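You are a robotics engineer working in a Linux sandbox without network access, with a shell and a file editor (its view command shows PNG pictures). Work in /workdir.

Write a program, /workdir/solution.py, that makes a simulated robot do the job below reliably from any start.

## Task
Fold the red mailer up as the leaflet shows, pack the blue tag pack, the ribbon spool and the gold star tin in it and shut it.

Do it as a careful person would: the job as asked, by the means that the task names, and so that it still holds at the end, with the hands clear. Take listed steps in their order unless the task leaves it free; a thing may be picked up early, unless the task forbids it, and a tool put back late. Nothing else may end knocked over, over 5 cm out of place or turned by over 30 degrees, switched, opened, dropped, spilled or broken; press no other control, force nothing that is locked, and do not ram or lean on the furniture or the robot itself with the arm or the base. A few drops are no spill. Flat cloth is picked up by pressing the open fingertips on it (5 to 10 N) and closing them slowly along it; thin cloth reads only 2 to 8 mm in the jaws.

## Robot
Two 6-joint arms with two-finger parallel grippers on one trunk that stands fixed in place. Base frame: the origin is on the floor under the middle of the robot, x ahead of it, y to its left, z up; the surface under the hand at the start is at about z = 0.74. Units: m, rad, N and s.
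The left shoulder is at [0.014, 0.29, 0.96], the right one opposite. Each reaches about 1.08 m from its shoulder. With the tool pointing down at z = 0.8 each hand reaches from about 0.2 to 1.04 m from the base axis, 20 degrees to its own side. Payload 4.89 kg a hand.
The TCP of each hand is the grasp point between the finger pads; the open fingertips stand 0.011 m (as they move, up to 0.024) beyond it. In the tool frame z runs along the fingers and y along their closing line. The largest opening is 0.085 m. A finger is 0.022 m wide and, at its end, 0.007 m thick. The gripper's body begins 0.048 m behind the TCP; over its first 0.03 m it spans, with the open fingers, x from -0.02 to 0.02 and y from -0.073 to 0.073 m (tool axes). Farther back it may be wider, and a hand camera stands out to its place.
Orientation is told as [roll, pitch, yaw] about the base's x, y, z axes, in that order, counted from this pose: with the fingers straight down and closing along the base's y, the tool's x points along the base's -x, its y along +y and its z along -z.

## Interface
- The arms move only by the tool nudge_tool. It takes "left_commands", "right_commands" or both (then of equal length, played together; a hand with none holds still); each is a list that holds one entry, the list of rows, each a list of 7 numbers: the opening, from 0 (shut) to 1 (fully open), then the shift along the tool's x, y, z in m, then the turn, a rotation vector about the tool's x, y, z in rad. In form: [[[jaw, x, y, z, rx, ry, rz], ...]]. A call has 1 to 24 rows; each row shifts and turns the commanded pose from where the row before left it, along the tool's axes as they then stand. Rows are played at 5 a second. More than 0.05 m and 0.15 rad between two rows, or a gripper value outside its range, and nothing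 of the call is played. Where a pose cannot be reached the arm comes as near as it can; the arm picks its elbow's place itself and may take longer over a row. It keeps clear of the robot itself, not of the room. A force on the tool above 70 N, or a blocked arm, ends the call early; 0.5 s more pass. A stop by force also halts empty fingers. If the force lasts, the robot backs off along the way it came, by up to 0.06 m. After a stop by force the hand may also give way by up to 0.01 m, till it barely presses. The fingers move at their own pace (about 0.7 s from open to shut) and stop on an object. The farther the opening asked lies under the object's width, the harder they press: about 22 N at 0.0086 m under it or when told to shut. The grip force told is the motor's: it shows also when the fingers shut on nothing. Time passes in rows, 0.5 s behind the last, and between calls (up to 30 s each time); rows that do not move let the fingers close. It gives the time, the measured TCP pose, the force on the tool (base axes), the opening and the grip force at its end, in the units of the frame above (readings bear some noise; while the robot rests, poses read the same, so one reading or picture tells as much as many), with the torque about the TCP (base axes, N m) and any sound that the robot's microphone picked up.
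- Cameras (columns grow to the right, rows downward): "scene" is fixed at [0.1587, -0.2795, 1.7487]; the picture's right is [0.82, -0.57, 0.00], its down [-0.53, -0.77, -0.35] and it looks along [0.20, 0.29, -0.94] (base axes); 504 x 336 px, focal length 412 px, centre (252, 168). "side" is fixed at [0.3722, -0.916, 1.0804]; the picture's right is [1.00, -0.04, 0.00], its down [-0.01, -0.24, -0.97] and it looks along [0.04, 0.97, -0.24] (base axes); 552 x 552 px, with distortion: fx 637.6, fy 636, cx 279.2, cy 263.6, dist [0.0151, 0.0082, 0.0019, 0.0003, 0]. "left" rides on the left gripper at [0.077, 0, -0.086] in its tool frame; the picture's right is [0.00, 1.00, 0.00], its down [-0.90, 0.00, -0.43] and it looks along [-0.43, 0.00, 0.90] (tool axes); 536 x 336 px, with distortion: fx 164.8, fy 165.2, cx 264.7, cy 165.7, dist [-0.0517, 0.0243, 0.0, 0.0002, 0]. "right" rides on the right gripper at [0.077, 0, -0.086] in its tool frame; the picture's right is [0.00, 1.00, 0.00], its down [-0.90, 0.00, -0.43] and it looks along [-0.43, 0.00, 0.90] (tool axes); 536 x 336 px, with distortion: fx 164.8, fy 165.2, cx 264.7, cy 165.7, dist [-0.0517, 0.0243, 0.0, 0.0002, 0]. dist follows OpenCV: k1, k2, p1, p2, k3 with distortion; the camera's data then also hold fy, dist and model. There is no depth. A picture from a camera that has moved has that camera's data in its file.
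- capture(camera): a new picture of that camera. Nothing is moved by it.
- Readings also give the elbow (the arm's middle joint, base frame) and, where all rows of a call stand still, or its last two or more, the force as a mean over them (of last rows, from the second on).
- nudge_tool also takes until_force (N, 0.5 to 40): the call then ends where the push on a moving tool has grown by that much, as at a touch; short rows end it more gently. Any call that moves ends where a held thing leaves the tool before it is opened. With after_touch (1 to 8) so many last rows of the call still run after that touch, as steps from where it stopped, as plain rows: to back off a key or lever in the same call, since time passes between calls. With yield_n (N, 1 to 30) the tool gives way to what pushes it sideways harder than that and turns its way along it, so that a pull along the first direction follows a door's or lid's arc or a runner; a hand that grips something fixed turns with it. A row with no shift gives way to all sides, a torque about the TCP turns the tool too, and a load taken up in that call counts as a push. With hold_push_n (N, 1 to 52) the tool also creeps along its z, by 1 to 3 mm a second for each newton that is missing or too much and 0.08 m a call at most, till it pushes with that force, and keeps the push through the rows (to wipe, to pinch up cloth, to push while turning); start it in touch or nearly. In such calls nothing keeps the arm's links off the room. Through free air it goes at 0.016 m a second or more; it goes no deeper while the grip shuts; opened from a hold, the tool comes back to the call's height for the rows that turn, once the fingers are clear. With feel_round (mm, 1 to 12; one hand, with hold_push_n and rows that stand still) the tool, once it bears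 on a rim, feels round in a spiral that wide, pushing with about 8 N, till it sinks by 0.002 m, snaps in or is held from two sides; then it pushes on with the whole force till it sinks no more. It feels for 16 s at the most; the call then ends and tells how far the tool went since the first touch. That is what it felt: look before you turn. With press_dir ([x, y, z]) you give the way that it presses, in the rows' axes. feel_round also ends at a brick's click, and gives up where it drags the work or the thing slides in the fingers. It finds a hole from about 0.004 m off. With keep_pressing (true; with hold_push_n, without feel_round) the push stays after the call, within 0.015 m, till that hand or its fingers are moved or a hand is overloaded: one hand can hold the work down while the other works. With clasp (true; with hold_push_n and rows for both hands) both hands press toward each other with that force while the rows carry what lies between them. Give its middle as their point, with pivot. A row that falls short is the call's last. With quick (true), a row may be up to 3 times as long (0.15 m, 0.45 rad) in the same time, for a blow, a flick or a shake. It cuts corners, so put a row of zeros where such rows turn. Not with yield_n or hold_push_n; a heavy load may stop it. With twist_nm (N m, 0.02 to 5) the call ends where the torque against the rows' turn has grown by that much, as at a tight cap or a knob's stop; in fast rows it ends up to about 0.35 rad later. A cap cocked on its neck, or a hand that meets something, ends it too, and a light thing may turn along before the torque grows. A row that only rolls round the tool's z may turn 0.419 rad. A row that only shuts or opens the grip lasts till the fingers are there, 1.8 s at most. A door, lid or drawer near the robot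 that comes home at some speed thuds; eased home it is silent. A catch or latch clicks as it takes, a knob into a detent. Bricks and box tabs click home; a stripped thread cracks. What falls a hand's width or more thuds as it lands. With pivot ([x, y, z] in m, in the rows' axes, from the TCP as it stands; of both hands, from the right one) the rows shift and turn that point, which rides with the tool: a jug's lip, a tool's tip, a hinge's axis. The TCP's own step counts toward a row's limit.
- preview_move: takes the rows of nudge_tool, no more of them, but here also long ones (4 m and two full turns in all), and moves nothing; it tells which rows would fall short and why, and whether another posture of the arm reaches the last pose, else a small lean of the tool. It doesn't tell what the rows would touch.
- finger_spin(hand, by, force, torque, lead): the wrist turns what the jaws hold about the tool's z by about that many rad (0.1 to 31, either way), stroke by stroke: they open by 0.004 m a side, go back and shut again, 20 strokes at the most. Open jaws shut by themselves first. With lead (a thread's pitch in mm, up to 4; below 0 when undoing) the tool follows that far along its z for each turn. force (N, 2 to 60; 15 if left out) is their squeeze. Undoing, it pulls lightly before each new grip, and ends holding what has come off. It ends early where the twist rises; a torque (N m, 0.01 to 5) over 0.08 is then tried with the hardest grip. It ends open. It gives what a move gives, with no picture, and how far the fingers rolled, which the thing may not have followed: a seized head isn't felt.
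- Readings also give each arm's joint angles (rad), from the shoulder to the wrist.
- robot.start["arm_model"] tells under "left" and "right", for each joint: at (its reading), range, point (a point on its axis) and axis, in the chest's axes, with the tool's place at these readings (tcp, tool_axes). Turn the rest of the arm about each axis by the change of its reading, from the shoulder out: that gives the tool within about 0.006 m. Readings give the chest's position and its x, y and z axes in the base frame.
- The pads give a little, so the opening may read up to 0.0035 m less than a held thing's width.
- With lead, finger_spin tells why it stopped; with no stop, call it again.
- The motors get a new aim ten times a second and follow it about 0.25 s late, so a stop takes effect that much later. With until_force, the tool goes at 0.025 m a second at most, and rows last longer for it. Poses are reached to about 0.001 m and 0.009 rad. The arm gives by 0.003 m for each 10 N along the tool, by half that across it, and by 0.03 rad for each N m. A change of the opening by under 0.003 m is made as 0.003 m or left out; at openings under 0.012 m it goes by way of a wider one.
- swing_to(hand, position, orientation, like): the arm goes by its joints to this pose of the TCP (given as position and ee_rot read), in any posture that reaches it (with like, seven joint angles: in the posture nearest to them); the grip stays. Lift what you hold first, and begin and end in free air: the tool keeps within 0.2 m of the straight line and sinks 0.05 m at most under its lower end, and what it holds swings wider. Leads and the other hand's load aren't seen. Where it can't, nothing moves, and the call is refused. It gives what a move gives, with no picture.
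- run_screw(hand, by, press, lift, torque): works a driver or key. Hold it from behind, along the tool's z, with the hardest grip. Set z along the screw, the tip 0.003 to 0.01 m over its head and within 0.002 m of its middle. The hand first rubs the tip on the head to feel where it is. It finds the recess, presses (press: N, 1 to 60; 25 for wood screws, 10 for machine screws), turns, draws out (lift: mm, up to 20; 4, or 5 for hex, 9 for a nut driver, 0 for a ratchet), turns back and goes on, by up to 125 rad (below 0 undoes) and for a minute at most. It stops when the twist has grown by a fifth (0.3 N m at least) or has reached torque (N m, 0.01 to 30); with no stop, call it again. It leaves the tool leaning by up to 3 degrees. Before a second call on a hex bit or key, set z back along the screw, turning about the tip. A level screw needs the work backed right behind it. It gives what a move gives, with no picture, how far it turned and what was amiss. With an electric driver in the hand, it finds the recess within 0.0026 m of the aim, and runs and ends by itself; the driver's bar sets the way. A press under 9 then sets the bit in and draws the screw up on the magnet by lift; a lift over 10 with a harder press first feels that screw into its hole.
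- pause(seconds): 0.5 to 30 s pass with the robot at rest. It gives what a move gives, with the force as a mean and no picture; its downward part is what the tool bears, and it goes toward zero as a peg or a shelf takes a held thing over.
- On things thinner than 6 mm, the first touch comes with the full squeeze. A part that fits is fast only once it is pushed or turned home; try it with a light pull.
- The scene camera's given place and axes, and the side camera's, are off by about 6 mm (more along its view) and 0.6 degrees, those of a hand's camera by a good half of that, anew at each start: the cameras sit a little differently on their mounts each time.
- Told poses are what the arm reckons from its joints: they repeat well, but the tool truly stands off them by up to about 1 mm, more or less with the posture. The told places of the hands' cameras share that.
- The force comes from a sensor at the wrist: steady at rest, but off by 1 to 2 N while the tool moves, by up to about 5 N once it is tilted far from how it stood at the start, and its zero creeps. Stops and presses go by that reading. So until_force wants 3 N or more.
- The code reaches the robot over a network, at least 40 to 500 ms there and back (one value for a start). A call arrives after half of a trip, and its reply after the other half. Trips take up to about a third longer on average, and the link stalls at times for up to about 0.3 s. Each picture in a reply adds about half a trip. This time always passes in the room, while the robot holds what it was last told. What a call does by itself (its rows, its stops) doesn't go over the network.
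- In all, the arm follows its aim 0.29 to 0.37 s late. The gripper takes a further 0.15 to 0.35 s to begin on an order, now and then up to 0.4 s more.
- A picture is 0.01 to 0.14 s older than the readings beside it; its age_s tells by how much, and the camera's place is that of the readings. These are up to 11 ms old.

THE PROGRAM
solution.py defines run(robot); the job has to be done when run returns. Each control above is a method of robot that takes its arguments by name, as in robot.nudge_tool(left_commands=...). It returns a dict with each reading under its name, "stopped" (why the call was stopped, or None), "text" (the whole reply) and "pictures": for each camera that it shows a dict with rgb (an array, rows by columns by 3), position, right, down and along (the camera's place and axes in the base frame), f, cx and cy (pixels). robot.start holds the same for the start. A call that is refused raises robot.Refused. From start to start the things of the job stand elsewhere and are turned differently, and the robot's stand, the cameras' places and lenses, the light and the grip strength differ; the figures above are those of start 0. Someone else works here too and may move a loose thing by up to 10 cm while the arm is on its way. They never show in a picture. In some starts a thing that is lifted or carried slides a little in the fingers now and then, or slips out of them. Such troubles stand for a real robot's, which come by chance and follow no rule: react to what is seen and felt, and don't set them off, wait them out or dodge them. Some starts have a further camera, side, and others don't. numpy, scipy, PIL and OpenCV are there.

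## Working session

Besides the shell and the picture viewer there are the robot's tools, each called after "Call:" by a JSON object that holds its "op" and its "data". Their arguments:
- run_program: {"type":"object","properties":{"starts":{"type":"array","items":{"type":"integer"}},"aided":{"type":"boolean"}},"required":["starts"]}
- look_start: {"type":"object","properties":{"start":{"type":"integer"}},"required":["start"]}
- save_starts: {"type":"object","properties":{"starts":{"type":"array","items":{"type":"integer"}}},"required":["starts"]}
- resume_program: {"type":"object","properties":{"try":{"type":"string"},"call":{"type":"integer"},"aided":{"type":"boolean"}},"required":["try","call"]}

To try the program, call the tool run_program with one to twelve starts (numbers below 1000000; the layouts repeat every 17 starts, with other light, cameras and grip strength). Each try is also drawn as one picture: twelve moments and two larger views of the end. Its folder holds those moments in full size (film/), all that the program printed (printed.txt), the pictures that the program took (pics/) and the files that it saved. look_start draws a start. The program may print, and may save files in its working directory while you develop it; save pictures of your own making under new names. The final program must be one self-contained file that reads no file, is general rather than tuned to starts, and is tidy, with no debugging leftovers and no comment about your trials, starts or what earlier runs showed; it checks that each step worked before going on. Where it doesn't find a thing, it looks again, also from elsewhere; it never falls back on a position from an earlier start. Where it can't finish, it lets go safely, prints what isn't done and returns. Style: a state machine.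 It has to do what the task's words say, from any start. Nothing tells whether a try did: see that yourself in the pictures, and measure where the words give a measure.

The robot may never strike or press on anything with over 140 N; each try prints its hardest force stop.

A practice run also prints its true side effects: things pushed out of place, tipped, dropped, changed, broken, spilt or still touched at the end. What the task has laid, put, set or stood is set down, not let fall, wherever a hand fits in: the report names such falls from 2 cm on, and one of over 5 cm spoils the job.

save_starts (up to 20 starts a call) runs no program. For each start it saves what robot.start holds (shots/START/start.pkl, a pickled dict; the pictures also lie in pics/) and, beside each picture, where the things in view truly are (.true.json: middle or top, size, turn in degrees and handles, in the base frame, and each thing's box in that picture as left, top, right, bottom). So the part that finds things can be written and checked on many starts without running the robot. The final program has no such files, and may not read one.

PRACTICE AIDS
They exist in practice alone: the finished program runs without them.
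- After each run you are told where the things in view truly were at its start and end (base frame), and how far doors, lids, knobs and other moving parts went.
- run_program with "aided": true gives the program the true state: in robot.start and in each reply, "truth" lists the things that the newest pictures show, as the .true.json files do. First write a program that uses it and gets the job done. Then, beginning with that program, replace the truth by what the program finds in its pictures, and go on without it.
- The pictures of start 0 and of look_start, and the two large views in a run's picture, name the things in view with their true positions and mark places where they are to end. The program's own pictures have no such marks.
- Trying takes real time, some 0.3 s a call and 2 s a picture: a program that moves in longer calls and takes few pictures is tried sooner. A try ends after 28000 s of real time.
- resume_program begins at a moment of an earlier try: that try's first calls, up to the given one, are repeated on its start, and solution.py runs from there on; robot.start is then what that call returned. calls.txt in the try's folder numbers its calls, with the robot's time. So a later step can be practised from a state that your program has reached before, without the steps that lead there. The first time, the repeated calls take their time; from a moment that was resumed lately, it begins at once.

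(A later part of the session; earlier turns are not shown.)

```bash
cd /workdir && ls && ls dev dev/src runs | head -120
```

```text
dev
pics
runs
shots
solution.py
start0
tmp
dev:
build.sh
e1.py
e10.py
e11.py
e12.py
e13.py
e14.py
e15.py
e16.py
e17.py
e18.py
e19.py
e2.py
e20.py
e21.py
e3.py
e4.py
e5.py
e6.py
e7.py
e8.py
e9.py
ed.py
kin.py
last.sh
lib0.py
lib1.py
m.py
mock.py
mock2.py
ortho.py
prim.py
pt.py
smoke.py
src
tail.py

dev/src:
00_head.py
10_model.py
20_picture.py
21_eyes.py
30_arms.py
40_paths.py
50_bench.py
60_job.py

runs:
002_start0
003_start9
004_start9
005_start9
006_start9
007_start9
008_start9
009_start9
010_start9
011_start9
012_start9
013_start9
014_start0
015_start14
015_start9
016_start9
017_start9
018_start7
019_start7
020_start7
021_start9
022_start9
023_start9
024_start9
025_start9
026_start9
027_start9
028_start9
029_start9
030_start9
031_start9
032_start9
033_start9
034_start9
035_start9
036_start9
037_start9
038_start9
039_start2
039_start9
040_start2
040_start9
041_start9
```

```bash
cd /workdir && cat dev/src/00_head* dev/src/10_model* dev/src/20_picture*
```

```text
"""Fold a roll-end mailer, pack three goods in it and shut it, with two arms.

Lengths are in mm, angles in degrees, heights above the table.  Moves are laid out in the
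mailer's frame: origin under the middle of its floor, X to its right, Y toward its lid, Z up.
A side is +1 (right) or -1 (left) and names both a hand and a half of the mailer.
"""
import re
from collections import Counter, namedtuple

import cv2
import numpy as np
from scipy import ndimage
from scipy.spatial.transform import Rotation

TABLE = np.array([0.0, 0.0, 740.0])
X, Y, Z = np.eye(3)
RIGHT, LEFT = 1, -1
HAND = {RIGHT: 'right', LEFT: 'left'}
FRONT, BACK = -1, 1
WALL = {FRONT: 'front wall', BACK: 'back wall'}


class Setback(Exception):
    """A step did not do what it should; the state machine decides how to go on."""


def expect(condition, trouble):
    if not condition:
        raise Setback(trouble)


# ------------------------------------------------------------------------------ geometry

def vec(*values):
    return np.array(values, float)


def sin(angle):
    return np.sin(np.radians(angle))


def cos(angle):
    return np.cos(np.radians(angle))


def wrap(angle, period=360):
    return (angle + period / 2) % period - period / 2


def turn(axis, angle):
    """The rotation about a unit axis."""
    x, y, z = axis
    cross = np.array([[0, -z, y], [z, 0, -x], [-y, x, 0]])
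    return np.eye(3) + sin(angle) * cross + (1 - cos(angle)) * cross @ cross


def unit(vector):
    return vector / np.linalg.norm(vector, axis=-1, keepdims=True)


def outline(corners, spacing):
    """Points along a closed polygon, and the polygon's direction at each."""
    points, directions = [], []
    for a, b in zip(corners, np.roll(corners, -1, axis=0)):
        count = int(np.ceil(np.linalg.norm(b - a) / spacing))
        points += [a + (b - a) * k / count for k in range(count)]
        directions += [unit(b - a)] * count
    return np.array(points), np.array(directions)


# ---------------------------------------------------------------------------- the mailer

HALF_CARD = 1.5
DEPTH, LID, FLAP = 73.0, 119.6, 66.0
WALL_Y, EAR_X, SIDE_X, INNER_X, WING_X = 61.5, 89.9, 93.5, 173.7, 82.0
FRONT_HEIGHT, INNER_HEIGHT = 72.4, 69.6
LID_HINGE = vec(0, WALL_Y, DEPTH + HALF_CARD)


class Panel:
    """A flat piece of the blank; it folds up from its parent about a hinge."""

    def __init__(self, parent, hinge, outward, corners):
        corners = np.array([(x, y, HALF_CARD) for x, y in corners])
        if np.cross(corners, np.roll(corners, -1, axis=0))[:, 2].sum() < 0:
            corners = corners[::-1]
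        self.parent = parent
        self.hinge = vec(*hinge, HALF_CARD)
        self.axis = np.cross(outward, Z)
        self.border = outline(corners, 25)[0]
        points, directions = outline(corners, 5)
        self.points, self.directions = points + 2 * directions, directions


def part(side, name):
    return f'{HAND[side]} {name}'


def ear_name(side, end):
    return part(side, 'front ear' if end == FRONT else 'back ear')


def cut_blank():
    def both(half):
        return half + [(-x, y) for x, y in reversed(half)]

    def strip(x0, x1, y):
        return [(x0, -y), (x1, -y), (x1, y), (x0, y)]

    panels = {
        'floor': Panel(None, (0, 0), Y, both([(93.5, -61.5), (93.5, 61.5)])),
        'front wall': Panel('floor', (0, -WALL_Y), -Y, both(
            [(89.9, -61.5), (89.9, -133.9), (11, -133.9), (8, -126), (3, -123)])),
        'back wall': Panel('floor', (0, WALL_Y), Y, both([(89.9, 61.5), (89.9, 134.5)])),
        'lid': Panel('back wall', (0, 134.5), Y, both([(82, 134.5), (82, 254.1)])),
        'flap': Panel('lid', (0, 254.1), Y, both(
            [(77, 254.1), (77, 303), (74, 312), (68, 318), (60, 320.1)])),
    }
    ear = [(89.9, 64.5), (141, 64.5), (146.5, 71), (146.5, 116), (122, 130.5), (89.9, 130.5)]
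    wing = [(82, 136.5), (90, 138.5), (106, 145.5), (120, 156), (133, 169), (146, 189),
            (146, 224.5), (82, 247.5)]
    inner = [(INNER_X, -58), (243.3, -55.5), (243.3, 55.5), (INNER_X, 58)]
    for side in HAND:
        def add(name, parent, x, corners):
            panels[name] = Panel(parent, (side * x, 0), side * X,
                                 [(side * u, v) for u, v in corners])
        for end in WALL:
            add(ear_name(side, end), WALL[end], EAR_X, [(x, end * y) for x, y in ear])
        add(part(side, 'wing'), 'lid', WING_X, wing)
        add(part(side, 'outer'), 'floor', SIDE_X, strip(SIDE_X, 166.4, 62.5))
        add(part(side, 'rim'), part(side, 'outer'), 166.4, strip(166.4, INNER_X, 59))
        add(part(side, 'inner'), part(side, 'rim'), INNER_X, inner)
    return panels


PANELS = cut_blank()
PLACE = ('x', 'y', 'yaw')


def flat_blank(x, y, yaw):
    """A shape: the mailer's place and the angle of every fold."""
    return dict(dict.fromkeys(PANELS, 0.0), x=x, y=y, yaw=yaw)


def frame_of(shape):
    return turn(Z, shape['yaw']), vec(shape['x'], shape['y'], 0)


def unfold(shape):
    """For each panel, the rotation and shift that take it from the blank to its place."""
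    poses = {None: frame_of(shape)}
    for name, panel in PANELS.items():
        axes, origin = poses[panel.parent]
        folded = axes @ turn(panel.axis, shape[name])
        poses[name] = folded, origin + (axes - folded) @ panel.hinge
    del poses[None]
    return poses


# ----------------------------------------------------------------------------- the goods

THICKNESS, BOARD = 16.0, 8.0


class Good:
    """A flat thing to pack: gripped across its width, set down at spot with a leaning hand."""

    def __init__(self, name, colour, width, length, spot, lean):
        self.name, self.colour, self.width, self.length = name, colour, width, length
        self.spot, self.lean = vec(*spot, 2 * HALF_CARD), lean
        self.round = width == length
        if self.round:
            corners = [(cos(a), sin(a), 0) for a in range(0, 360, 8)]
        else:
            corners = [(1, -1, 0), (1, 1, 0), (-1, 1, 0), (-1, -1, 0)]
        points, directions = outline(np.array(corners) * vec(width, length, 0) / 2, 4)
        self.points, self.normals = points + 1.8 * directions, np.cross(directions, Z)


PACK = Good('blue tag pack', 'blue', 45, 75, (-16, 4), 5)
SPOOL = Good('ribbon spool', 'white', 54, 54, (18, 29), 18)
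TIN = Good('gold star tin', 'gold', 50, 50, (18, -25), 0)
GOODS = {good.name: good for good in (PACK, SPOOL, TIN)}
PACK_ASIDE = -47.0


# -------------------------------------------------------------------------------- seeing

class Picture:
    """One picture with its camera's data; colours are relative to the grey table."""

    def __init__(self, camera, data):
        self.camera = camera
        self.eye = 1000 * vec(*data['position']) - TABLE
        self.axes = np.array([data['right'], data['down'], data['along']], float)
        self.focal = vec(data['f'], data.get('fy', data['f']))
        self.centre = vec(data['cx'], data['cy'])
        self.dist = data.get('dist', [0] * 5)
        rgb = cv2.GaussianBlur(np.asarray(data['rgb'], np.float32), (0, 0), 0.7)
        top = rgb.max(axis=2)
        grey = (top > 50) & (top < 250) & (rgb.min(axis=2) > 0.62 * top)
        self.tone = rgb / (np.median(rgb[grey], axis=0) if grey.any() else 128)
        r, g, b = np.moveaxis(self.tone, 2, 0)
        self.red = (r > 1.75 * np.maximum(g, b)) & (r - g > 0.13)
        self.dark = (self.tone.max(axis=2) < 0.4) & ~self.red
        self.card = np.where(self.red, 1, np.where(self.dark, 0, -1)).astype(np.float32)
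        self.light = (g + b) / 2
        self.plain = ~self.dark & (self.tone.min(axis=2) > 0.75 * self.tone.max(axis=2))
        self.colour = {'blue': (b - r) / (b + r + 0.1), 'gold': (g - b) / (g + b + 0.1),
                       'white': 0.6 * np.log(self.tone.min(axis=2) + 0.1)}

    def project(self, points, mount):
        """Pixels of points; mount holds the camera's shift and twist on its holder."""
        seen = (points - self.eye) @ self.axes.T - mount[:3]
        seen = seen - np.cross(np.radians(mount[3:6]), seen)
        x, y = np.moveaxis(seen[..., :2] / np.maximum(seen[..., 2:], 15), -1, 0)
        k1, k2, p1, p2, k3 = self.dist
        r2 = np.minimum(x * x + y * y, 6)
        scale = 1 + r2 * (k1 + r2 * (k2 + r2 * k3))
        bent = np.stack([x * scale + 2 * p1 * x * y + p2 * (r2 + 2 * x * x),
                         y * scale + 2 * p2 * x * y + p1 * (r2 + 2 * y * y)], axis=-1)
        return np.clip(bent * self.focal + self.centre, -3000, 3000)

    def paint(self, polygons):
        mask = np.zeros(self.red.shape, np.uint8)
        for pixels in polygons:
            cv2.fillPoly(mask, [np.round(pixels * 8).astype(np.int32)], 1, shift=3)
        return mask


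def sample(image, pixels, outside=0.0):
    return ndimage.map_coordinates(image.astype(np.float32, copy=False),
                                   [pixels[..., 1], pixels[..., 0]], order=1, cval=outside)


def total(evidence, mask):
    return cv2.mean(evidence, mask)[0] * cv2.countNonZero(mask)


def climb(score, guess, steps, rounds=4):
    """Pattern search: the values named in steps that give the highest score."""
    best, top = dict(guess), score(guess)
    for scale in 0.5 ** np.arange(rounds):
        for _ in range(12):
            before = top
            for name, step in steps.items():
                for sign in (1, -1):
                    trial = dict(best, **{name: best[name] + sign * scale * step})
                    value = score(trial)
                    if value > top:
                        best, top = trial, value
                        break
            if top == before:
                break
    return best, top
```

```bash
cd /workdir && cat dev/src/21_eyes* dev/src/30_arms*
```

```text
class Eyes:
    """Fits the mailer's outline to pictures and learns how the cameras sit on their mounts."""

    LOOSE = vec(5, 5, 10, 0.5, 0.5, 0.5, 0.3)
    TIGHT = vec(0.4, 0.4, 0.4, 0.06, 0.06, 0.06, 0.1)

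    def __init__(self):
        self.mounts = {camera: np.zeros(7) for camera in ('scene', 'side', 'left', 'right')}

    def project(self, picture, points):
        return picture.project(points, self.mounts[picture.camera])

    def silhouette(self, picture, poses):
        borders = [PANELS[name].border @ axes.T + origin for name, (axes, origin) in poses.items()]
        pixels = self.project(picture, np.concatenate(borders))
        return picture.paint(np.split(pixels, np.cumsum([len(b) for b in borders])[:-1]))

    def overlap(self, pictures, shape):
        poses = unfold(shape)
        return sum(total(p.card, self.silhouette(p, poses)) for p in pictures)

    def agreement(self, pictures, shape):
        """How much of the shape's silhouette is red, from -1 to 1."""
        poses = unfold(shape)
        masks = [self.silhouette(p, poses) for p in pictures]
        known = sum(total(np.abs(p.card), m) for p, m in zip(pictures, masks))
        return self.overlap(pictures, shape) / max(known, 500)

    def plan_view(self, picture, image, low, high, cell, height=0.0):
        """An image resampled onto a level plane; rows run along x, columns along y."""
        xs, ys = (np.arange(a, b, cell) for a, b in zip(low, high))
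        grid = np.stack(np.broadcast_arrays(xs[:, None], ys[None], height), axis=-1)
        return sample(image, self.project(picture, grid))

    def find_blank(self, pictures):
        """Searches the whole table for the flat blank."""
        low, high, cell, reach = vec(-200, -1000), vec(1500, 1000), 8.0, 44
        view = sum(self.plan_view(p, p.card, low, high, cell, 3.0) for p in pictures)
        best, top = None, -np.inf
        for yaw in range(-180, 180, 4):
            stencil = np.zeros((2 * reach + 1,) * 2, np.float32)
            for panel in PANELS.values():
                cells = (panel.border @ turn(Z, yaw).T)[:, 1::-1] / cell + reach
                cv2.fillPoly(stencil, [np.round(cells).astype(np.int32)], 1)
            _, value, _, (column, row) = cv2.minMaxLoc(cv2.filter2D(view, -1, stencil))
            if value > top:
                best, top = flat_blank(low[0] + row * cell, low[1] + column * cell, yaw), value
        return self.settle(pictures, best, {})

    def settle(self, pictures, shape, folds, roam=False):
        """Rough fit by area; folds maps each uncertain fold to its possible range."""
        def score(trial):
            return self.overlap(pictures, trial)

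        if roam:
            shifts = range(-120, 121, 30)
            shape = max((dict(shape, x=shape['x'] + dx, y=shape['y'] + dy, yaw=shape['yaw'] + da)
                         for dx in shifts for dy in shifts for da in (-30, 0, 30)), key=score)
        for _ in range(2):
            for name, (low, high) in folds.items():
                expected = shape[name]
                shape = max((dict(shape, **{name: a}) for a in [expected, *range(low, high + 1, 6)]),
                            key=lambda trial: score(trial) - 0.5 * abs(trial[name] - expected))
            shape = climb(score, shape, {'x': 12, 'y': 12, 'yaw': 4})[0]
        return shape

    def edges(self, picture, shape, reach):
        """Pairs points of the shape's silhouette with the card's edges in a picture."""
        poses = unfold(shape)
        names, local, inward = [], [], []
        for index, (name, (axes, origin)) in enumerate(poses.items()):
            panel = PANELS[name]
            sight = (picture.eye - origin) @ axes - panel.points
            out = np.cross(panel.directions, Z)
            face = np.where(sight[:, 2] * (sight * out).sum(axis=1) < 0, 1, -1)
            point = panel.points + np.outer(face, HALF_CARD * Z)
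            names.append(np.full(len(point), index))
            local.append(np.stack([point, point + panel.directions], axis=1))
            inward.append(panel.points - out)
        names, local, inward = map(np.concatenate, (names, local, inward))
        at, ahead, inside = (self.project(picture, place_points(poses, names, points))
                             for points in (local[:, 0], local[:, 1], inward))
        normal = unit((ahead - at)[:, ::-1] * (1, -1) + 1e-9)
        normal *= np.sign(((at - inside) * normal).sum(axis=1, keepdims=True))
        covered = self.silhouette(picture, poses)
        keep = np.max([sample(covered, at + d * normal, 1) for d in (2, 3.5)], axis=0) < 0.3
        names, local, at, normal = names[keep], local[keep, 0], at[keep], normal[keep]

        offsets = np.arange(-reach, reach + 0.1, 0.5)

        def along(image, shift):
            return sample(image, at[:, None] + (offsets + shift)[:, None] * normal[:, None])

        slope = along(picture.light, 0.6) - along(picture.light, -0.6)
        valid = ((np.maximum(along(picture.card, -2), along(picture.card, -4)) > 0.5)
                 & (along(picture.card, 2) < -0.5))
        peak = np.argmax(slope * valid, axis=1).clip(1, len(offsets) - 2)
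        rows = np.arange(len(peak))
        a, b, c = (slope[rows, peak + k] for k in (-1, 0, 1))
        found = valid[rows, peak] & (b > 0.06) & (b >= a) & (b > c)
        offset = offsets[peak] + 0.25 * (c - a) / np.maximum(2 * b - a - c, 1e-6)
        target = (at * normal).sum(axis=1) + offset
        return names[found], local[found], normal[found], target[found]

    def refine(self, pictures, shape, folds, learn=False):
        """Fine fit by edges; returns the shape and how uncertain its free values are."""
        free = [*PLACE, *folds]
        cameras = sorted({p.camera for p in pictures})
        play = self.LOOSE if learn else self.TIGHT
        prior = np.concatenate([[shape[name] for name in free]]
                               + [self.mounts[c] * (not learn) for c in cameras])
        spread = np.concatenate([[30, 30, 10], [15] * len(folds)] + [play] * len(cameras))
        state = np.concatenate([prior[:len(free)]] + [self.mounts[c] for c in cameras])
        kept = dict(self.mounts)

        def unpack(values):
            self.mounts.update(zip(cameras, values[len(free):].reshape(-1, 7)))
            return dict(shape, **dict(zip(free, values)))

        def misses(values, pairs):
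            poses = unfold(unpack(values))
            return np.concatenate([
                (self.project(p, place_points(poses, names, local)) * normal).sum(axis=1)
                + self.mounts[p.camera][6] - target
                for p, (names, local, normal, target) in zip(pictures, pairs)])

        for reach, slack in ((9, 4), (6, 2), (4, 1), (3, 0.6), (3, 0.5)):
            pairs = [self.edges(p, unpack(state), reach) for p in pictures]
            base = misses(state, pairs)
            slopes = np.stack([(misses(state + step, pairs) - base) / 0.01
                               for step in 0.01 * np.eye(len(state))], axis=1)
            change = np.zeros(len(state))
            for _ in range(5):
                weight = 1 / (1 + ((base + slopes @ change) / slack) ** 2) / 0.7 ** 2
                stiffness = slopes.T @ (weight[:, None] * slopes) + np.diag(spread ** -2.0)
                change = -np.linalg.solve(
                    stiffness, slopes.T @ (weight * base) + (state - prior) / spread ** 2)
            state = state + change
        self.last = pairs, misses(state, pairs)
        shape = unpack(state)
        if not learn:
            self.mounts = kept
        return shape, dict(zip(free, np.sqrt(np.diag(np.linalg.inv(stiffness)))))

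    def find_good(self, pictures, good, low=(100, -800), high=(1100, 800)):
        """The spot that stands out most in the good's colour, and by how much."""
        cell = 2.5
        dx, dy = cell * np.mgrid[-24:25, -24:25]
        radius, sector = np.hypot(dx, dy), np.degrees(np.arctan2(dy, dx)) // 45
        rim = good.width / 2 if good.round else np.hypot(good.width, good.length) / 2
        around = (radius > rim + 6) & (radius < rim + 14)
        body = (radius > 9) & (radius < good.width / 2 - 3)
        best, top = None, -np.inf
        for picture in pictures:
            view = self.plan_view(picture, picture.colour[good.colour], low, high, cell, 22.0)

            def mean(mask):
                return cv2.filter2D(view, -1, (mask / mask.sum()).astype(np.float32))

            inside = np.min([mean(body & (sector // 2 == k)) for k in range(-2, 2)], axis=0)
            score = inside - np.max([mean(around & (sector == k)) for k in range(-4, 4)], axis=0)
            if good.colour == 'white':
                score = np.minimum(2 * score, inside - mean(radius < 4))
            seen = self.plan_view(picture, np.ones(picture.red.shape), low, high, cell, 22.0)
            score *= ndimage.minimum_filter(seen, int(2 * rim / cell))
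            _, value, _, (column, row) = cv2.minMaxLoc(score)
            if value > top:
                best, top = vec(low[0] + row * cell, low[1] + column * cell, BOARD), value
        return best, top

    def fit_good(self, pictures, good, near, heights):
        """Fits a good's edges to close pictures; gives its foot, its heading and the contrast."""
        def score(trial):
            axes = turn(Z, trial['yaw'])
            foot = good.points @ axes.T + vec(trial['x'], trial['y'], trial['z'])
            normals, contrast = good.normals @ axes.T, []
            for picture in pictures:
                facing = (normals * (picture.eye - foot)).sum(axis=1, keepdims=True) > 0
                points = np.concatenate([foot + THICKNESS * Z, foot + THICKNESS * Z * ~facing])
                at = self.project(picture, points)
                across = unit(self.project(picture, points + np.tile(normals, (2, 1))) - at)
                step = [sample(picture.tone[..., k], at + across, np.nan)
                        - sample(picture.tone[..., k], at - across, np.nan) for k in range(3)]
                contrast.append(np.nan_to_num(np.linalg.norm(step, axis=0)) ** 0.5)
            return np.mean(contrast)

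        steps = {'x': 3, 'y': 3} if good.round else {'x': 3, 'y': 3, 'yaw': 4}
        fits = []
        for z in heights:
            guesses = sorted((dict(x=near[0] + dx, y=near[1] + dy, z=z, yaw=yaw)
                              for dx in range(-8, 9, 4) for dy in range(-8, 9, 4)
                              for yaw in ([0] if good.round else range(0, 180, 10))), key=score)
            fits += [climb(score, guess, steps) for guess in guesses[-3:]]
        best, top = max(fits, key=lambda fit: fit[1])
        return vec(best['x'], best['y'], best['z']), best['yaw'], top

    def find_room(self, pictures, shape, goods):
        """A place for the mailer that both arms work well at, on the table and clear of things."""
        low, high, cell = vec(-100, -900), vec(1500, 900), 10.0
        table = sum(self.plan_view(p, np.where(p.plain | p.red, 1, np.where(p.dark, -0.3, -1)),
                                   low, high, cell) for p in pictures) > 0
        table = ndimage.binary_closing(table, iterations=4)
        poses = unfold(shape)
        leaflet = np.zeros(table.shape, bool)
        for p in pictures:
            blank = cv2.dilate(self.silhouette(p, poses), np.ones((15, 15), np.uint8))
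            leaflet |= self.plan_view(p, p.red & (blank == 0), low, high, cell) > 0.9
        leaflet = ndimage.binary_opening(leaflet)
        things = np.zeros(table.shape, bool)
        for foot in goods:
            things[tuple(np.round((foot[:2] - low) / cell).astype(int))] = True

        rests = [(0, -160), (60, -160), (150, -100), (265, -30), (265, 30)]
        sweep = [(0, 150), (150, 150), (260, 90), (390, 0)]
        spread = [(150, -130), (243, -60), (270, -40), (270, 40), (243, 60), (90, -130)]
        needs = [(~table, rests, 20), (leaflet, sweep, 70), (things, spread, 85)]
        places = np.array([(x, y, yaw) for x in range(460, 781, 10) for y in range(-100, 341, 10)
                           for yaw in range(-110, -69, 5)], float)
        cost = (((places - (620, 130, -90)) / (100, 150, 12)) ** 2).sum(axis=1)
        cost += (((places[:, :2] - (shape['x'], shape['y'])) / 250) ** 2).sum(axis=1)
        c, s = cos(places[:, 2]), sin(places[:, 2])
        for obstacles, points, margin in needs:
            if obstacles.any():
                room = cell * ndimage.distance_transform_edt(~obstacles)
                for x, y in points + [(-x, y) for x, y in points]:
                    at = places[:, :2] + np.stack([c * x - s * y, s * x + c * y], axis=1)
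                    free = sample(room, ((at - low) / cell)[:, ::-1])
                    cost += (np.maximum(margin - free, 0) / 8) ** 2
        return places[np.argmin(cost)]


def place_points(poses, indices, points):
    """Blank points of the panels with these indices, moved to where the panels are."""
    axes, origins = (np.array(column)[indices] for column in zip(*poses.values()))
    return np.einsum('nij,nj->ni', axes, points) + origins


# -------------------------------------------------------------------------------- moving

Pose = namedtuple('Pose', 'tip axes gap', defaults=(None, None))
OPEN = 85.0
HANGING = np.diag([-1.0, 1.0, -1.0])


def overhang(gap):
    """How far the fingertips stand beyond the TCP."""
    return np.sqrt(57.5 ** 2 - (gap / 2 - 5.7) ** 2) - 33


def pointing(along, camera):
    """Tool axes with the fingers along one direction and the camera toward another."""
    z = unit(along)
    x = unit(camera - z * (camera @ z))
    return np.stack([x, np.cross(z, x), z], axis=1)


def leaning(side, outward, forward=0, camera=-Y):
    """Tool axes of a hanging hand whose wrist leans to its own side and to the front."""
    return turn(X, forward) @ pointing(-side * sin(outward) * X - cos(outward) * Z, camera)


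def rows_between(poses):
    rows = []
    for a, b in zip(poses, poses[1:]):
        shift = (b.tip - overhang(b.gap) * b.axes[:, 2]) - (a.tip - overhang(a.gap) * a.axes[:, 2])
        twist = Rotation.from_matrix(a.axes.T @ b.axes).as_rotvec()
        rows.append(vec(np.clip(b.gap / OPEN, 0, 1), *(shift @ a.axes / 1000), *twist).tolist())
    return [rows]


class Arms:
    """Moves the fingertips through poses in a chosen frame; None in a pose means unchanged."""

    def __init__(self, robot):
        self.robot, self.reading = robot, robot.start
        self.frame = np.eye(3), np.zeros(3)
        self.aim = {side: Pose(None, None, min(self.width(side), OPEN)) for side in HAND}
        self.clicks = 0
        for side in HAND:
            self.rebase(side)

    def call(self, tool, **arguments):
        try:
            return getattr(self.robot, tool)(**arguments)
        except self.robot.Refused as refusal:
            raise Setback(f'{tool} was refused: {refusal}') from None

    def picture(self, camera):
        return Picture(camera, self.call('capture', camera=camera)['pictures'][camera])

    def wait(self, seconds):
        self.reading = self.call('pause', seconds=seconds)

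    def read(self, side, name):
        return np.array(self.reading[f'{HAND[side]}_{name}'], float)

    def width(self, side):
        return 1000 * self.read(side, 'grip_width')

    def force(self, side):
        return self.read(side, 'contact_force') @ self.frame[0]

    def rebase(self, side):
        """Counts the next move from where the hand really is."""
        axes = Rotation.from_euler('xyz', self.read(side, 'ee_rot')).as_matrix() @ HANGING
        gap = self.aim[side].gap
        tcp = 1000 * self.read(side, 'position') - TABLE
        self.aim[side] = Pose(tcp + overhang(gap) * axes[:, 2], axes, gap)

    def pose(self, side):
        (axes, origin), aim = self.frame, self.aim[side]
        return Pose((aim.tip - origin) @ axes, axes.T @ aim.axes, aim.gap)

    def plan(self, paths, step):
        """Cuts the hands' paths into equal numbers of short steps in the table's frame."""
        axes, origin = self.frame
        steps = {side: [self.aim[side]] for side in paths}
        for goals in zip(*paths.values()):
            legs, count = [], 1
            for side, goal in zip(paths, goals):
                start = steps[side][-1]
                shift = axes @ goal.tip + origin - start.tip
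                twist = np.zeros(3) if goal.axes is None else Rotation.from_matrix(
                    start.axes.T @ axes @ goal.axes).as_rotvec()
                widen = 0 if goal.gap is None else goal.gap - start.gap
                legs.append((side, start, shift, twist, widen))
                count = max(count, (np.linalg.norm(shift) + abs(widen) / 7) / step,
                            np.linalg.norm(twist) / 0.141)
            count = int(np.ceil(count))
            for side, start, shift, twist, widen in legs:
                for share in np.arange(1, count + 1) / count:
                    turned = start.axes @ Rotation.from_rotvec(share * twist).as_matrix()
                    steps[side].append(
                        Pose(start.tip + share * shift, turned, start.gap + share * widen))
        return steps

    def move_both(self, paths, step=40, laden=False, **options):
        """Plays the paths together and tells whether a touch ended them."""
        steps = self.plan(paths, step)
        done, count = 0, len(next(iter(steps.values()))) - 1
        while done < count:
            batch = {side: [self.aim[side], *steps[side][done + 1:done + 25]] for side in steps}
            self.reading = self.call('nudge_tool', **options, **{
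                f'{HAND[side]}_commands': rows_between(poses) for side, poses in batch.items()})
            stop, text = self.reading['stopped'] or '', self.reading['text']
            self.clicks += text.count('click')
            short = 'out of reach' in text
            for side, poses in batch.items():
                self.aim[side] = poses[-1]
                if stop or short or 'hold_push_n' in options:
                    self.rebase(side)
            expect(not short, 'a pose is out of reach')
            if 'held thing left' in stop and not laden:
                done += max(1, int(re.search(r'row (\d+)', stop)[1]) - 1)
            elif 'as much as was asked' in stop:
                return True
            else:
                expect(not stop, stop)
                done += 24
        return False

    def move(self, side, poses, **options):
        return self.move_both({side: poses}, **options)

    def glide_both(self, paths, **options):
        """A move that ends at rest in free air."""
        self.move_both({side: [*poses, poses[-1]] for side, poses in paths.items()}, **options)
        for side in paths:
            self.rebase(side)

    def glide(self, side, poses, **options):
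        self.glide_both({side: poses}, **options)

    def grip(self, side, gap, rows=4):
        """Opens or shuts the fingers where they are."""
        self.move(side, [self.pose(side)._replace(gap=gap)] * rows)

    def press(self, side, force, rows, gap=None, **options):
        """Presses straight down with a force."""
        here = self.pose(side)
        self.move(side, [Pose(here.tip, None, gap)] * rows, hold_push_n=force,
                  press_dir=(-Z @ here.axes).tolist(), **options)

    def reaches(self, side, poses):
        steps = self.plan({side: poses}, 40)[side]
        steps = [steps[k] for k in np.linspace(0, len(steps) - 1, 13).round().astype(int)]
        try:
            reply = self.call('preview_move', **{f'{HAND[side]}_commands': rows_between(steps)})
        except Setback:
            return False
        return 'would fall short' not in reply['text']
```

```bash
cd /workdir && cat dev/src/40_paths* dev/src/50_bench*
```

```text
# --------------------------------------------------------------------------------- paths

def parked(side):
    """Clear of the mailer, with the camera on it."""
    return Pose(vec(side * 170, -50, 200), leaning(side, 30, 8), 0)


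class Edge:
    """A flat panel's free edge, worked with the inner face of the outer finger."""

    TILT = 10

    def __init__(self, hinge, outward, length, camera):
        self.hinge, self.outward, self.length = vec(*hinge, HALF_CARD), outward, length
        self.axes = pointing(-sin(self.TILT) * outward - cos(self.TILT) * Z, camera)
        self.across = cos(self.TILT) * outward - sin(self.TILT) * Z

    def point(self, angle, radius, under=0.0):
        along = cos(angle) * self.outward + sin(angle) * Z
        normal = sin(angle) * self.outward - cos(angle) * Z
        return self.hinge + radius * along + under * normal

    def finger(self, point, gap):
        return Pose(point - self.across * gap / 2, self.axes, gap)


def pinching(hinge, outward, angle, radius, camera, gap=0):
    """Fingers over the end of a panel that stands at an angle to the table."""
    along = cos(angle) * outward + sin(angle) * Z
    return Pose(hinge + radius * along, pointing(-along, camera), gap)


def carrying_lid(side, angle):
    """The flap pinched, with the back wall and the lid raised in one line."""
    ridge = vec(side * 15, WALL_Y, HALF_CARD) + 193.6 * vec(0, cos(angle), sin(angle))
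    return pinching(ridge, Y, 80 + 0.35 * angle, 44, side * X)


def carrying_side(side, angle, inner, radius=32, gap=0):
    """The inner wall pinched, with the outer wall raised."""
    rim = vec(side * SIDE_X, 0, HALF_CARD) + 79.5 * vec(side * cos(angle), 0, sin(angle))
    return pinching(rim, side * X, inner, radius, -Y, gap)


def poking(root, side, inward, angle, radius, axes, clear=0):
    """Shut fingers on the outer face of a tab that swings about an upright hinge."""
    normal = side * sin(angle) * X - cos(angle) * inward
    reach = HALF_CARD + 11 * abs(normal[1]) + 3 * abs(normal[0]) + clear
    along = side * cos(angle) * X + sin(angle) * inward
    return Pose(root + radius * along + reach * normal, axes, 0)


def poking_ear(side, end, angle, clear=0):
    wall = np.interp(angle, (60, 150), (88, 82))
    root = vec(side * EAR_X, end * (WALL_Y + 11 * cos(wall)), HALF_CARD + 11 * sin(wall))
    inward = vec(0, -end * sin(wall), cos(wall))
    return poking(root, side, inward, angle, 42, leaning(side, 47), clear)


def poking_wing(side, angle, clear=0):
    radius = np.interp(angle, (0, 60, 150), (50, 48, 44))
    root = vec(side * WING_X, WALL_Y, 125)
    return poking(root, side, -Y, angle, radius, leaning(side, 68), clear)


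def straddling_side(side, outer, inner, forward=0):
    """One fingertip at each of two points (x, z) of the section through a side wall."""
    (x, z), (dx, dz) = (vec(*outer) + inner) / 2, vec(*outer) - inner
    dz /= cos(forward)
    return Pose(vec(side * x, 0.8 * forward, z + 11 * sin(forward)),
                leaning(side, np.degrees(np.arctan2(-dz, dx)), forward), np.hypot(dx, dz))


def rolling(side, angle, radius, height, forward=25):
    """One finger backs the outer wall; the other turns the inner wall down from upright."""
    rim = np.interp(angle, (0, 130, 180), (0, 14, 60))
    contact = (vec(SIDE_X - 7.3 * sin(rim), 74.4 + 7.3 * cos(rim))
               + radius * vec(-sin(angle), cos(angle)) + HALF_CARD * vec(cos(angle), sin(angle)))
    return straddling_side(side, (96, height), contact, forward)


def on_lid(lid, along, inward):
    """A point (y, z) given along the lid from its hinge and inward from its plane."""
    return LID_HINGE[1:] + along * vec(-sin(lid), cos(lid)) - inward * vec(cos(lid), sin(lid))


def on_flap(lid, flap, radius, off=HALF_CARD):
    return on_lid(lid, LID + radius * cos(flap) + off * sin(flap),
                  radius * sin(flap) - off * cos(flap))


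def straddling_lid(side, back, front, outward=20):
    """One fingertip at each of two points (y, z) of the section through the lid."""
    span = back - front
    tilt = np.degrees(np.arctan2(span[1], span[0]))
    tip = vec(side * 10, *(back + front) / 2) + 11 * sin(outward) * turn(X, tilt)[:, 2]
    return Pose(tip, leaning(side, outward, tilt, side * X), np.hypot(*span))


def bending_flap(side, lid, flap):
    front = on_flap(lid, flap, np.interp(flap, (50, 107), (54, 42)),
                    HALF_CARD + 7 * max(0, cos(flap)))
    return straddling_lid(side, front + 54 * vec(cos(lid), sin(lid)), front)


def lowering_lid(side, lid, flap, behind, radius):
    """One finger lowers the lid, the other keeps the flap turned in."""
    return straddling_lid(side, on_lid(lid, LID - behind, -HALF_CARD), on_flap(lid, flap, radius))


def pressing_lid(side, lid, behind, span):
    back = on_lid(lid, LID - behind, -HALF_CARD)
    return straddling_lid(side, back, back - span)


# ---------------------------------------------------------------------------- basic skills

class Bench:
    """What is known of the mailer, and the skills that several states share."""

    def __init__(self, robot):
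        self.arms, self.eyes = Arms(robot), Eyes()
        self.shape = None
        self.loose = set()
        self.holder = None

    def pictures(self, cameras=('scene', 'left', 'right')):
        return [self.arms.picture(camera) for camera in cameras]

    def adopt(self, shape):
        self.shape, self.arms.frame = shape, frame_of(shape)

    def look(self, folds=None, cameras=('scene', 'left', 'right')):
        """Measures the mailer; folds maps each changed fold to (lowest, expected, highest)."""
        folds = folds or {}
        self.loose |= set(folds)
        guess = dict(self.shape, **{name: span[1] for name, span in folds.items()})
        ranges = {name: span[::2] for name, span in folds.items()}
        for roam in (False, True):
            pictures = self.pictures(('scene', 'left', 'right') if roam else cameras)
            shape = self.eyes.settle(pictures, guess, ranges, roam)
            shape, doubt = self.eyes.refine(pictures, shape, sorted(self.loose))
            if self.eyes.agreement(pictures, shape) > 0.8 and max(doubt[k] for k in PLACE) < 2:
                return self.adopt(shape)
        raise Setback('the mailer does not look as it should')

    def park(self, *sides):
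        for side in sides:
            tip = self.arms.pose(side).tip
            if np.linalg.norm(tip - parked(side).tip) > 8:
                self.arms.glide(side, [Pose(vec(*tip[:2], max(tip[2], 130))), parked(side)])

    def pin(self, side, spot, axes, force=30, height=2 * HALF_CARD):
        """Holds the mailer down with shut fingers until that hand moves again."""
        low = height + 3 + 7 * np.hypot(*axes[:2, 2])
        self.arms.glide(side, [Pose(vec(*spot, height + 16), axes, 0), Pose(vec(*spot, low))])
        self.arms.press(side, force, 4, keep_pressing=True)
        self.holder = side, 'pin'
        expect(self.arms.force(side)[2] > force / 2, 'the holding hand bears on nothing')

    def unpin(self):
        """Takes the holding hand off the mailer and returns its side."""
        (side, way), self.holder = self.holder, None
        here = self.arms.pose(side)
        if way == 'astride':
            self.arms.grip(side, 30)
            self.arms.glide(side, [Pose(here.tip - 30 * here.axes[:, 2])])
            self.arms.glide(side, [Pose(here.tip - 110 * here.axes[:, 2])])
        else:
            self.arms.glide(side, [Pose(here.tip + 32 * Z)], step=16)
        if way == 'floor':
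            self.arms.glide(side, [Pose(vec(0, -15, 40)), Pose(vec(side * 150, -15, 140))])
        return side

    def clear(self):
        if self.holder:
            self.unpin()
        self.park(LEFT, RIGHT)

    def hold(self, side, way):
        """One hand holds the mailer in the named way, the other waits and looks."""
        if self.holder == (side, way):
            return
        self.clear()
        if way == 'strip':
            self.pin(side, (side * 160, 0), leaning(side, 32), 35)
        elif way == 'floor':
            self.arms.glide(side, [Pose(vec(side * 150, -15, 140), leaning(side, 40)),
                                   Pose(vec(0, -15, 40))])
            self.pin(side, (0, 30), leaning(side, 40))
        elif way == 'inside':
            axes = leaning(side, 15, camera=side * X)
            self.arms.glide(side, [Pose(vec(side * 46, -10, 130), axes),
                                   Pose(vec(side * 46, -8, 40))])
            self.pin(side, (side * 46, -8), axes)
        elif way == 'rim':
            axes = leaning(side, 24, camera=side * X)
            self.arms.glide(side, [Pose(vec(side * 130, -30, 125), axes)])
            self.pin(side, (side * 97, -15), axes, 35, 74)
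        else:
            self.sit_astride(side)
        self.holder = side, way
        self.look(cameras=('left', 'right'))

    def sit_astride(self, side):
        """Grips a finished side wall and presses on its rim with the palm."""
        axes = leaning(side, 0, 27)
        self.arms.glide(side, [Pose(vec(side * 90, -3, 21) - back * axes[:, 2], axes, 30)
                               for back in (110, 4)])
        self.arms.press(side, 10, 6)
        self.arms.grip(side, 0, 6)
        self.arms.press(side, 25, 4, keep_pressing=True)
        expect(6 < self.arms.width(side) < 15, 'the side wall is not between the fingers')

    def crease(self, side, edge, preload=9):
        """Pushes against a flat panel's edge and lifts it by friction until its crease gives."""
        gap = 25.5
        foot = edge.point(0, edge.length + 7, HALF_CARD)
        self.arms.glide(side, [edge.finger(foot + height * Z, gap) for height in (30, 6)])
        touched = self.arms.move(side, [edge.finger(foot - 4 * Z, gap)], step=3, until_force=3)
        level = self.arms.pose(side).tip[2] + edge.across[2] * gap / 2
        expect(touched and level < 4, 'no free table beside the edge')

        def at(angle, push, sink=0.0):
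            point = edge.point(angle, edge.length - push) + (level - HALF_CARD - sink) * Z
            return edge.finger(point, gap)

        self.arms.move(side, [at(0, push, 1) for push in (-3, 0, preload / 2, preload, preload)]
                       + [at(a, preload, 0.5)
                          for a in (1, 2.5, 4.5, 7, 10, 14, 18, 23, 28, 34, 40, 46, 52, 58)])
        self.arms.glide(side, [at(a, preload) for a in (50, 40, 32)] + [at(30, -12)])

    def push_up(self, side, edge, angle, depth):
        """Gets a finger under a creased panel and pushes it up."""
        gap = 42.5
        beside = edge.point(0, edge.length + 8)
        path = [edge.finger(beside + height * Z, gap) for height in (25, 5)]
        for a in [*range(15, angle, 8), angle]:
            deep = np.interp(a, (15, 40, 80), (10, 12, depth)) * edge.axes[:, 2]
            path.append(edge.finger(edge.point(a, edge.length, HALF_CARD) + deep, gap))
        self.arms.move(side, path)

    def take_edge(self, side, edge):
        """Pushes a creased panel nearly upright and pinches it."""
        self.push_up(side, edge, 80, 22)
        point = edge.point(80, edge.length - 22)
        self.arms.move(side, [Pose(point - (gap / 2 - HALF_CARD) * edge.across, None, gap)
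                              for gap in (34, 25.5, 17, 8.5)] + [Pose(point, None, 0)] * 5)
        self.expect_card(side)

    def expect_card(self, side):
        expect(1.5 < self.arms.width(side) < 6, 'the card is not between the fingers')

    def let_go(self):
        """Opens both hands a little, draws them back the way they point and parks them."""
        self.holder = None
        for side in HAND:
            try:
                self.arms.rebase(side)
                here, width = self.arms.pose(side), self.arms.width(side)
                if np.linalg.norm(here.tip - parked(side).tip) > 8:
                    self.arms.grip(side, min(OPEN, width + 18) if width > 1 else 0)
                    self.arms.glide(side, [Pose(here.tip - 70 * here.axes[:, 2])], step=20)
                    tip = self.arms.pose(side).tip
                    over = tip[1] > -20 and abs(tip[0]) < 170
                    if over:
                        self.arms.glide(side, [Pose(vec(*tip[:2], 285)),
                                               Pose(vec(side * 190, -30, 285))])
                self.park(side)
            except Setback as setback:
                print(f'the {HAND[side]} hand could not get clear: {setback}')
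```

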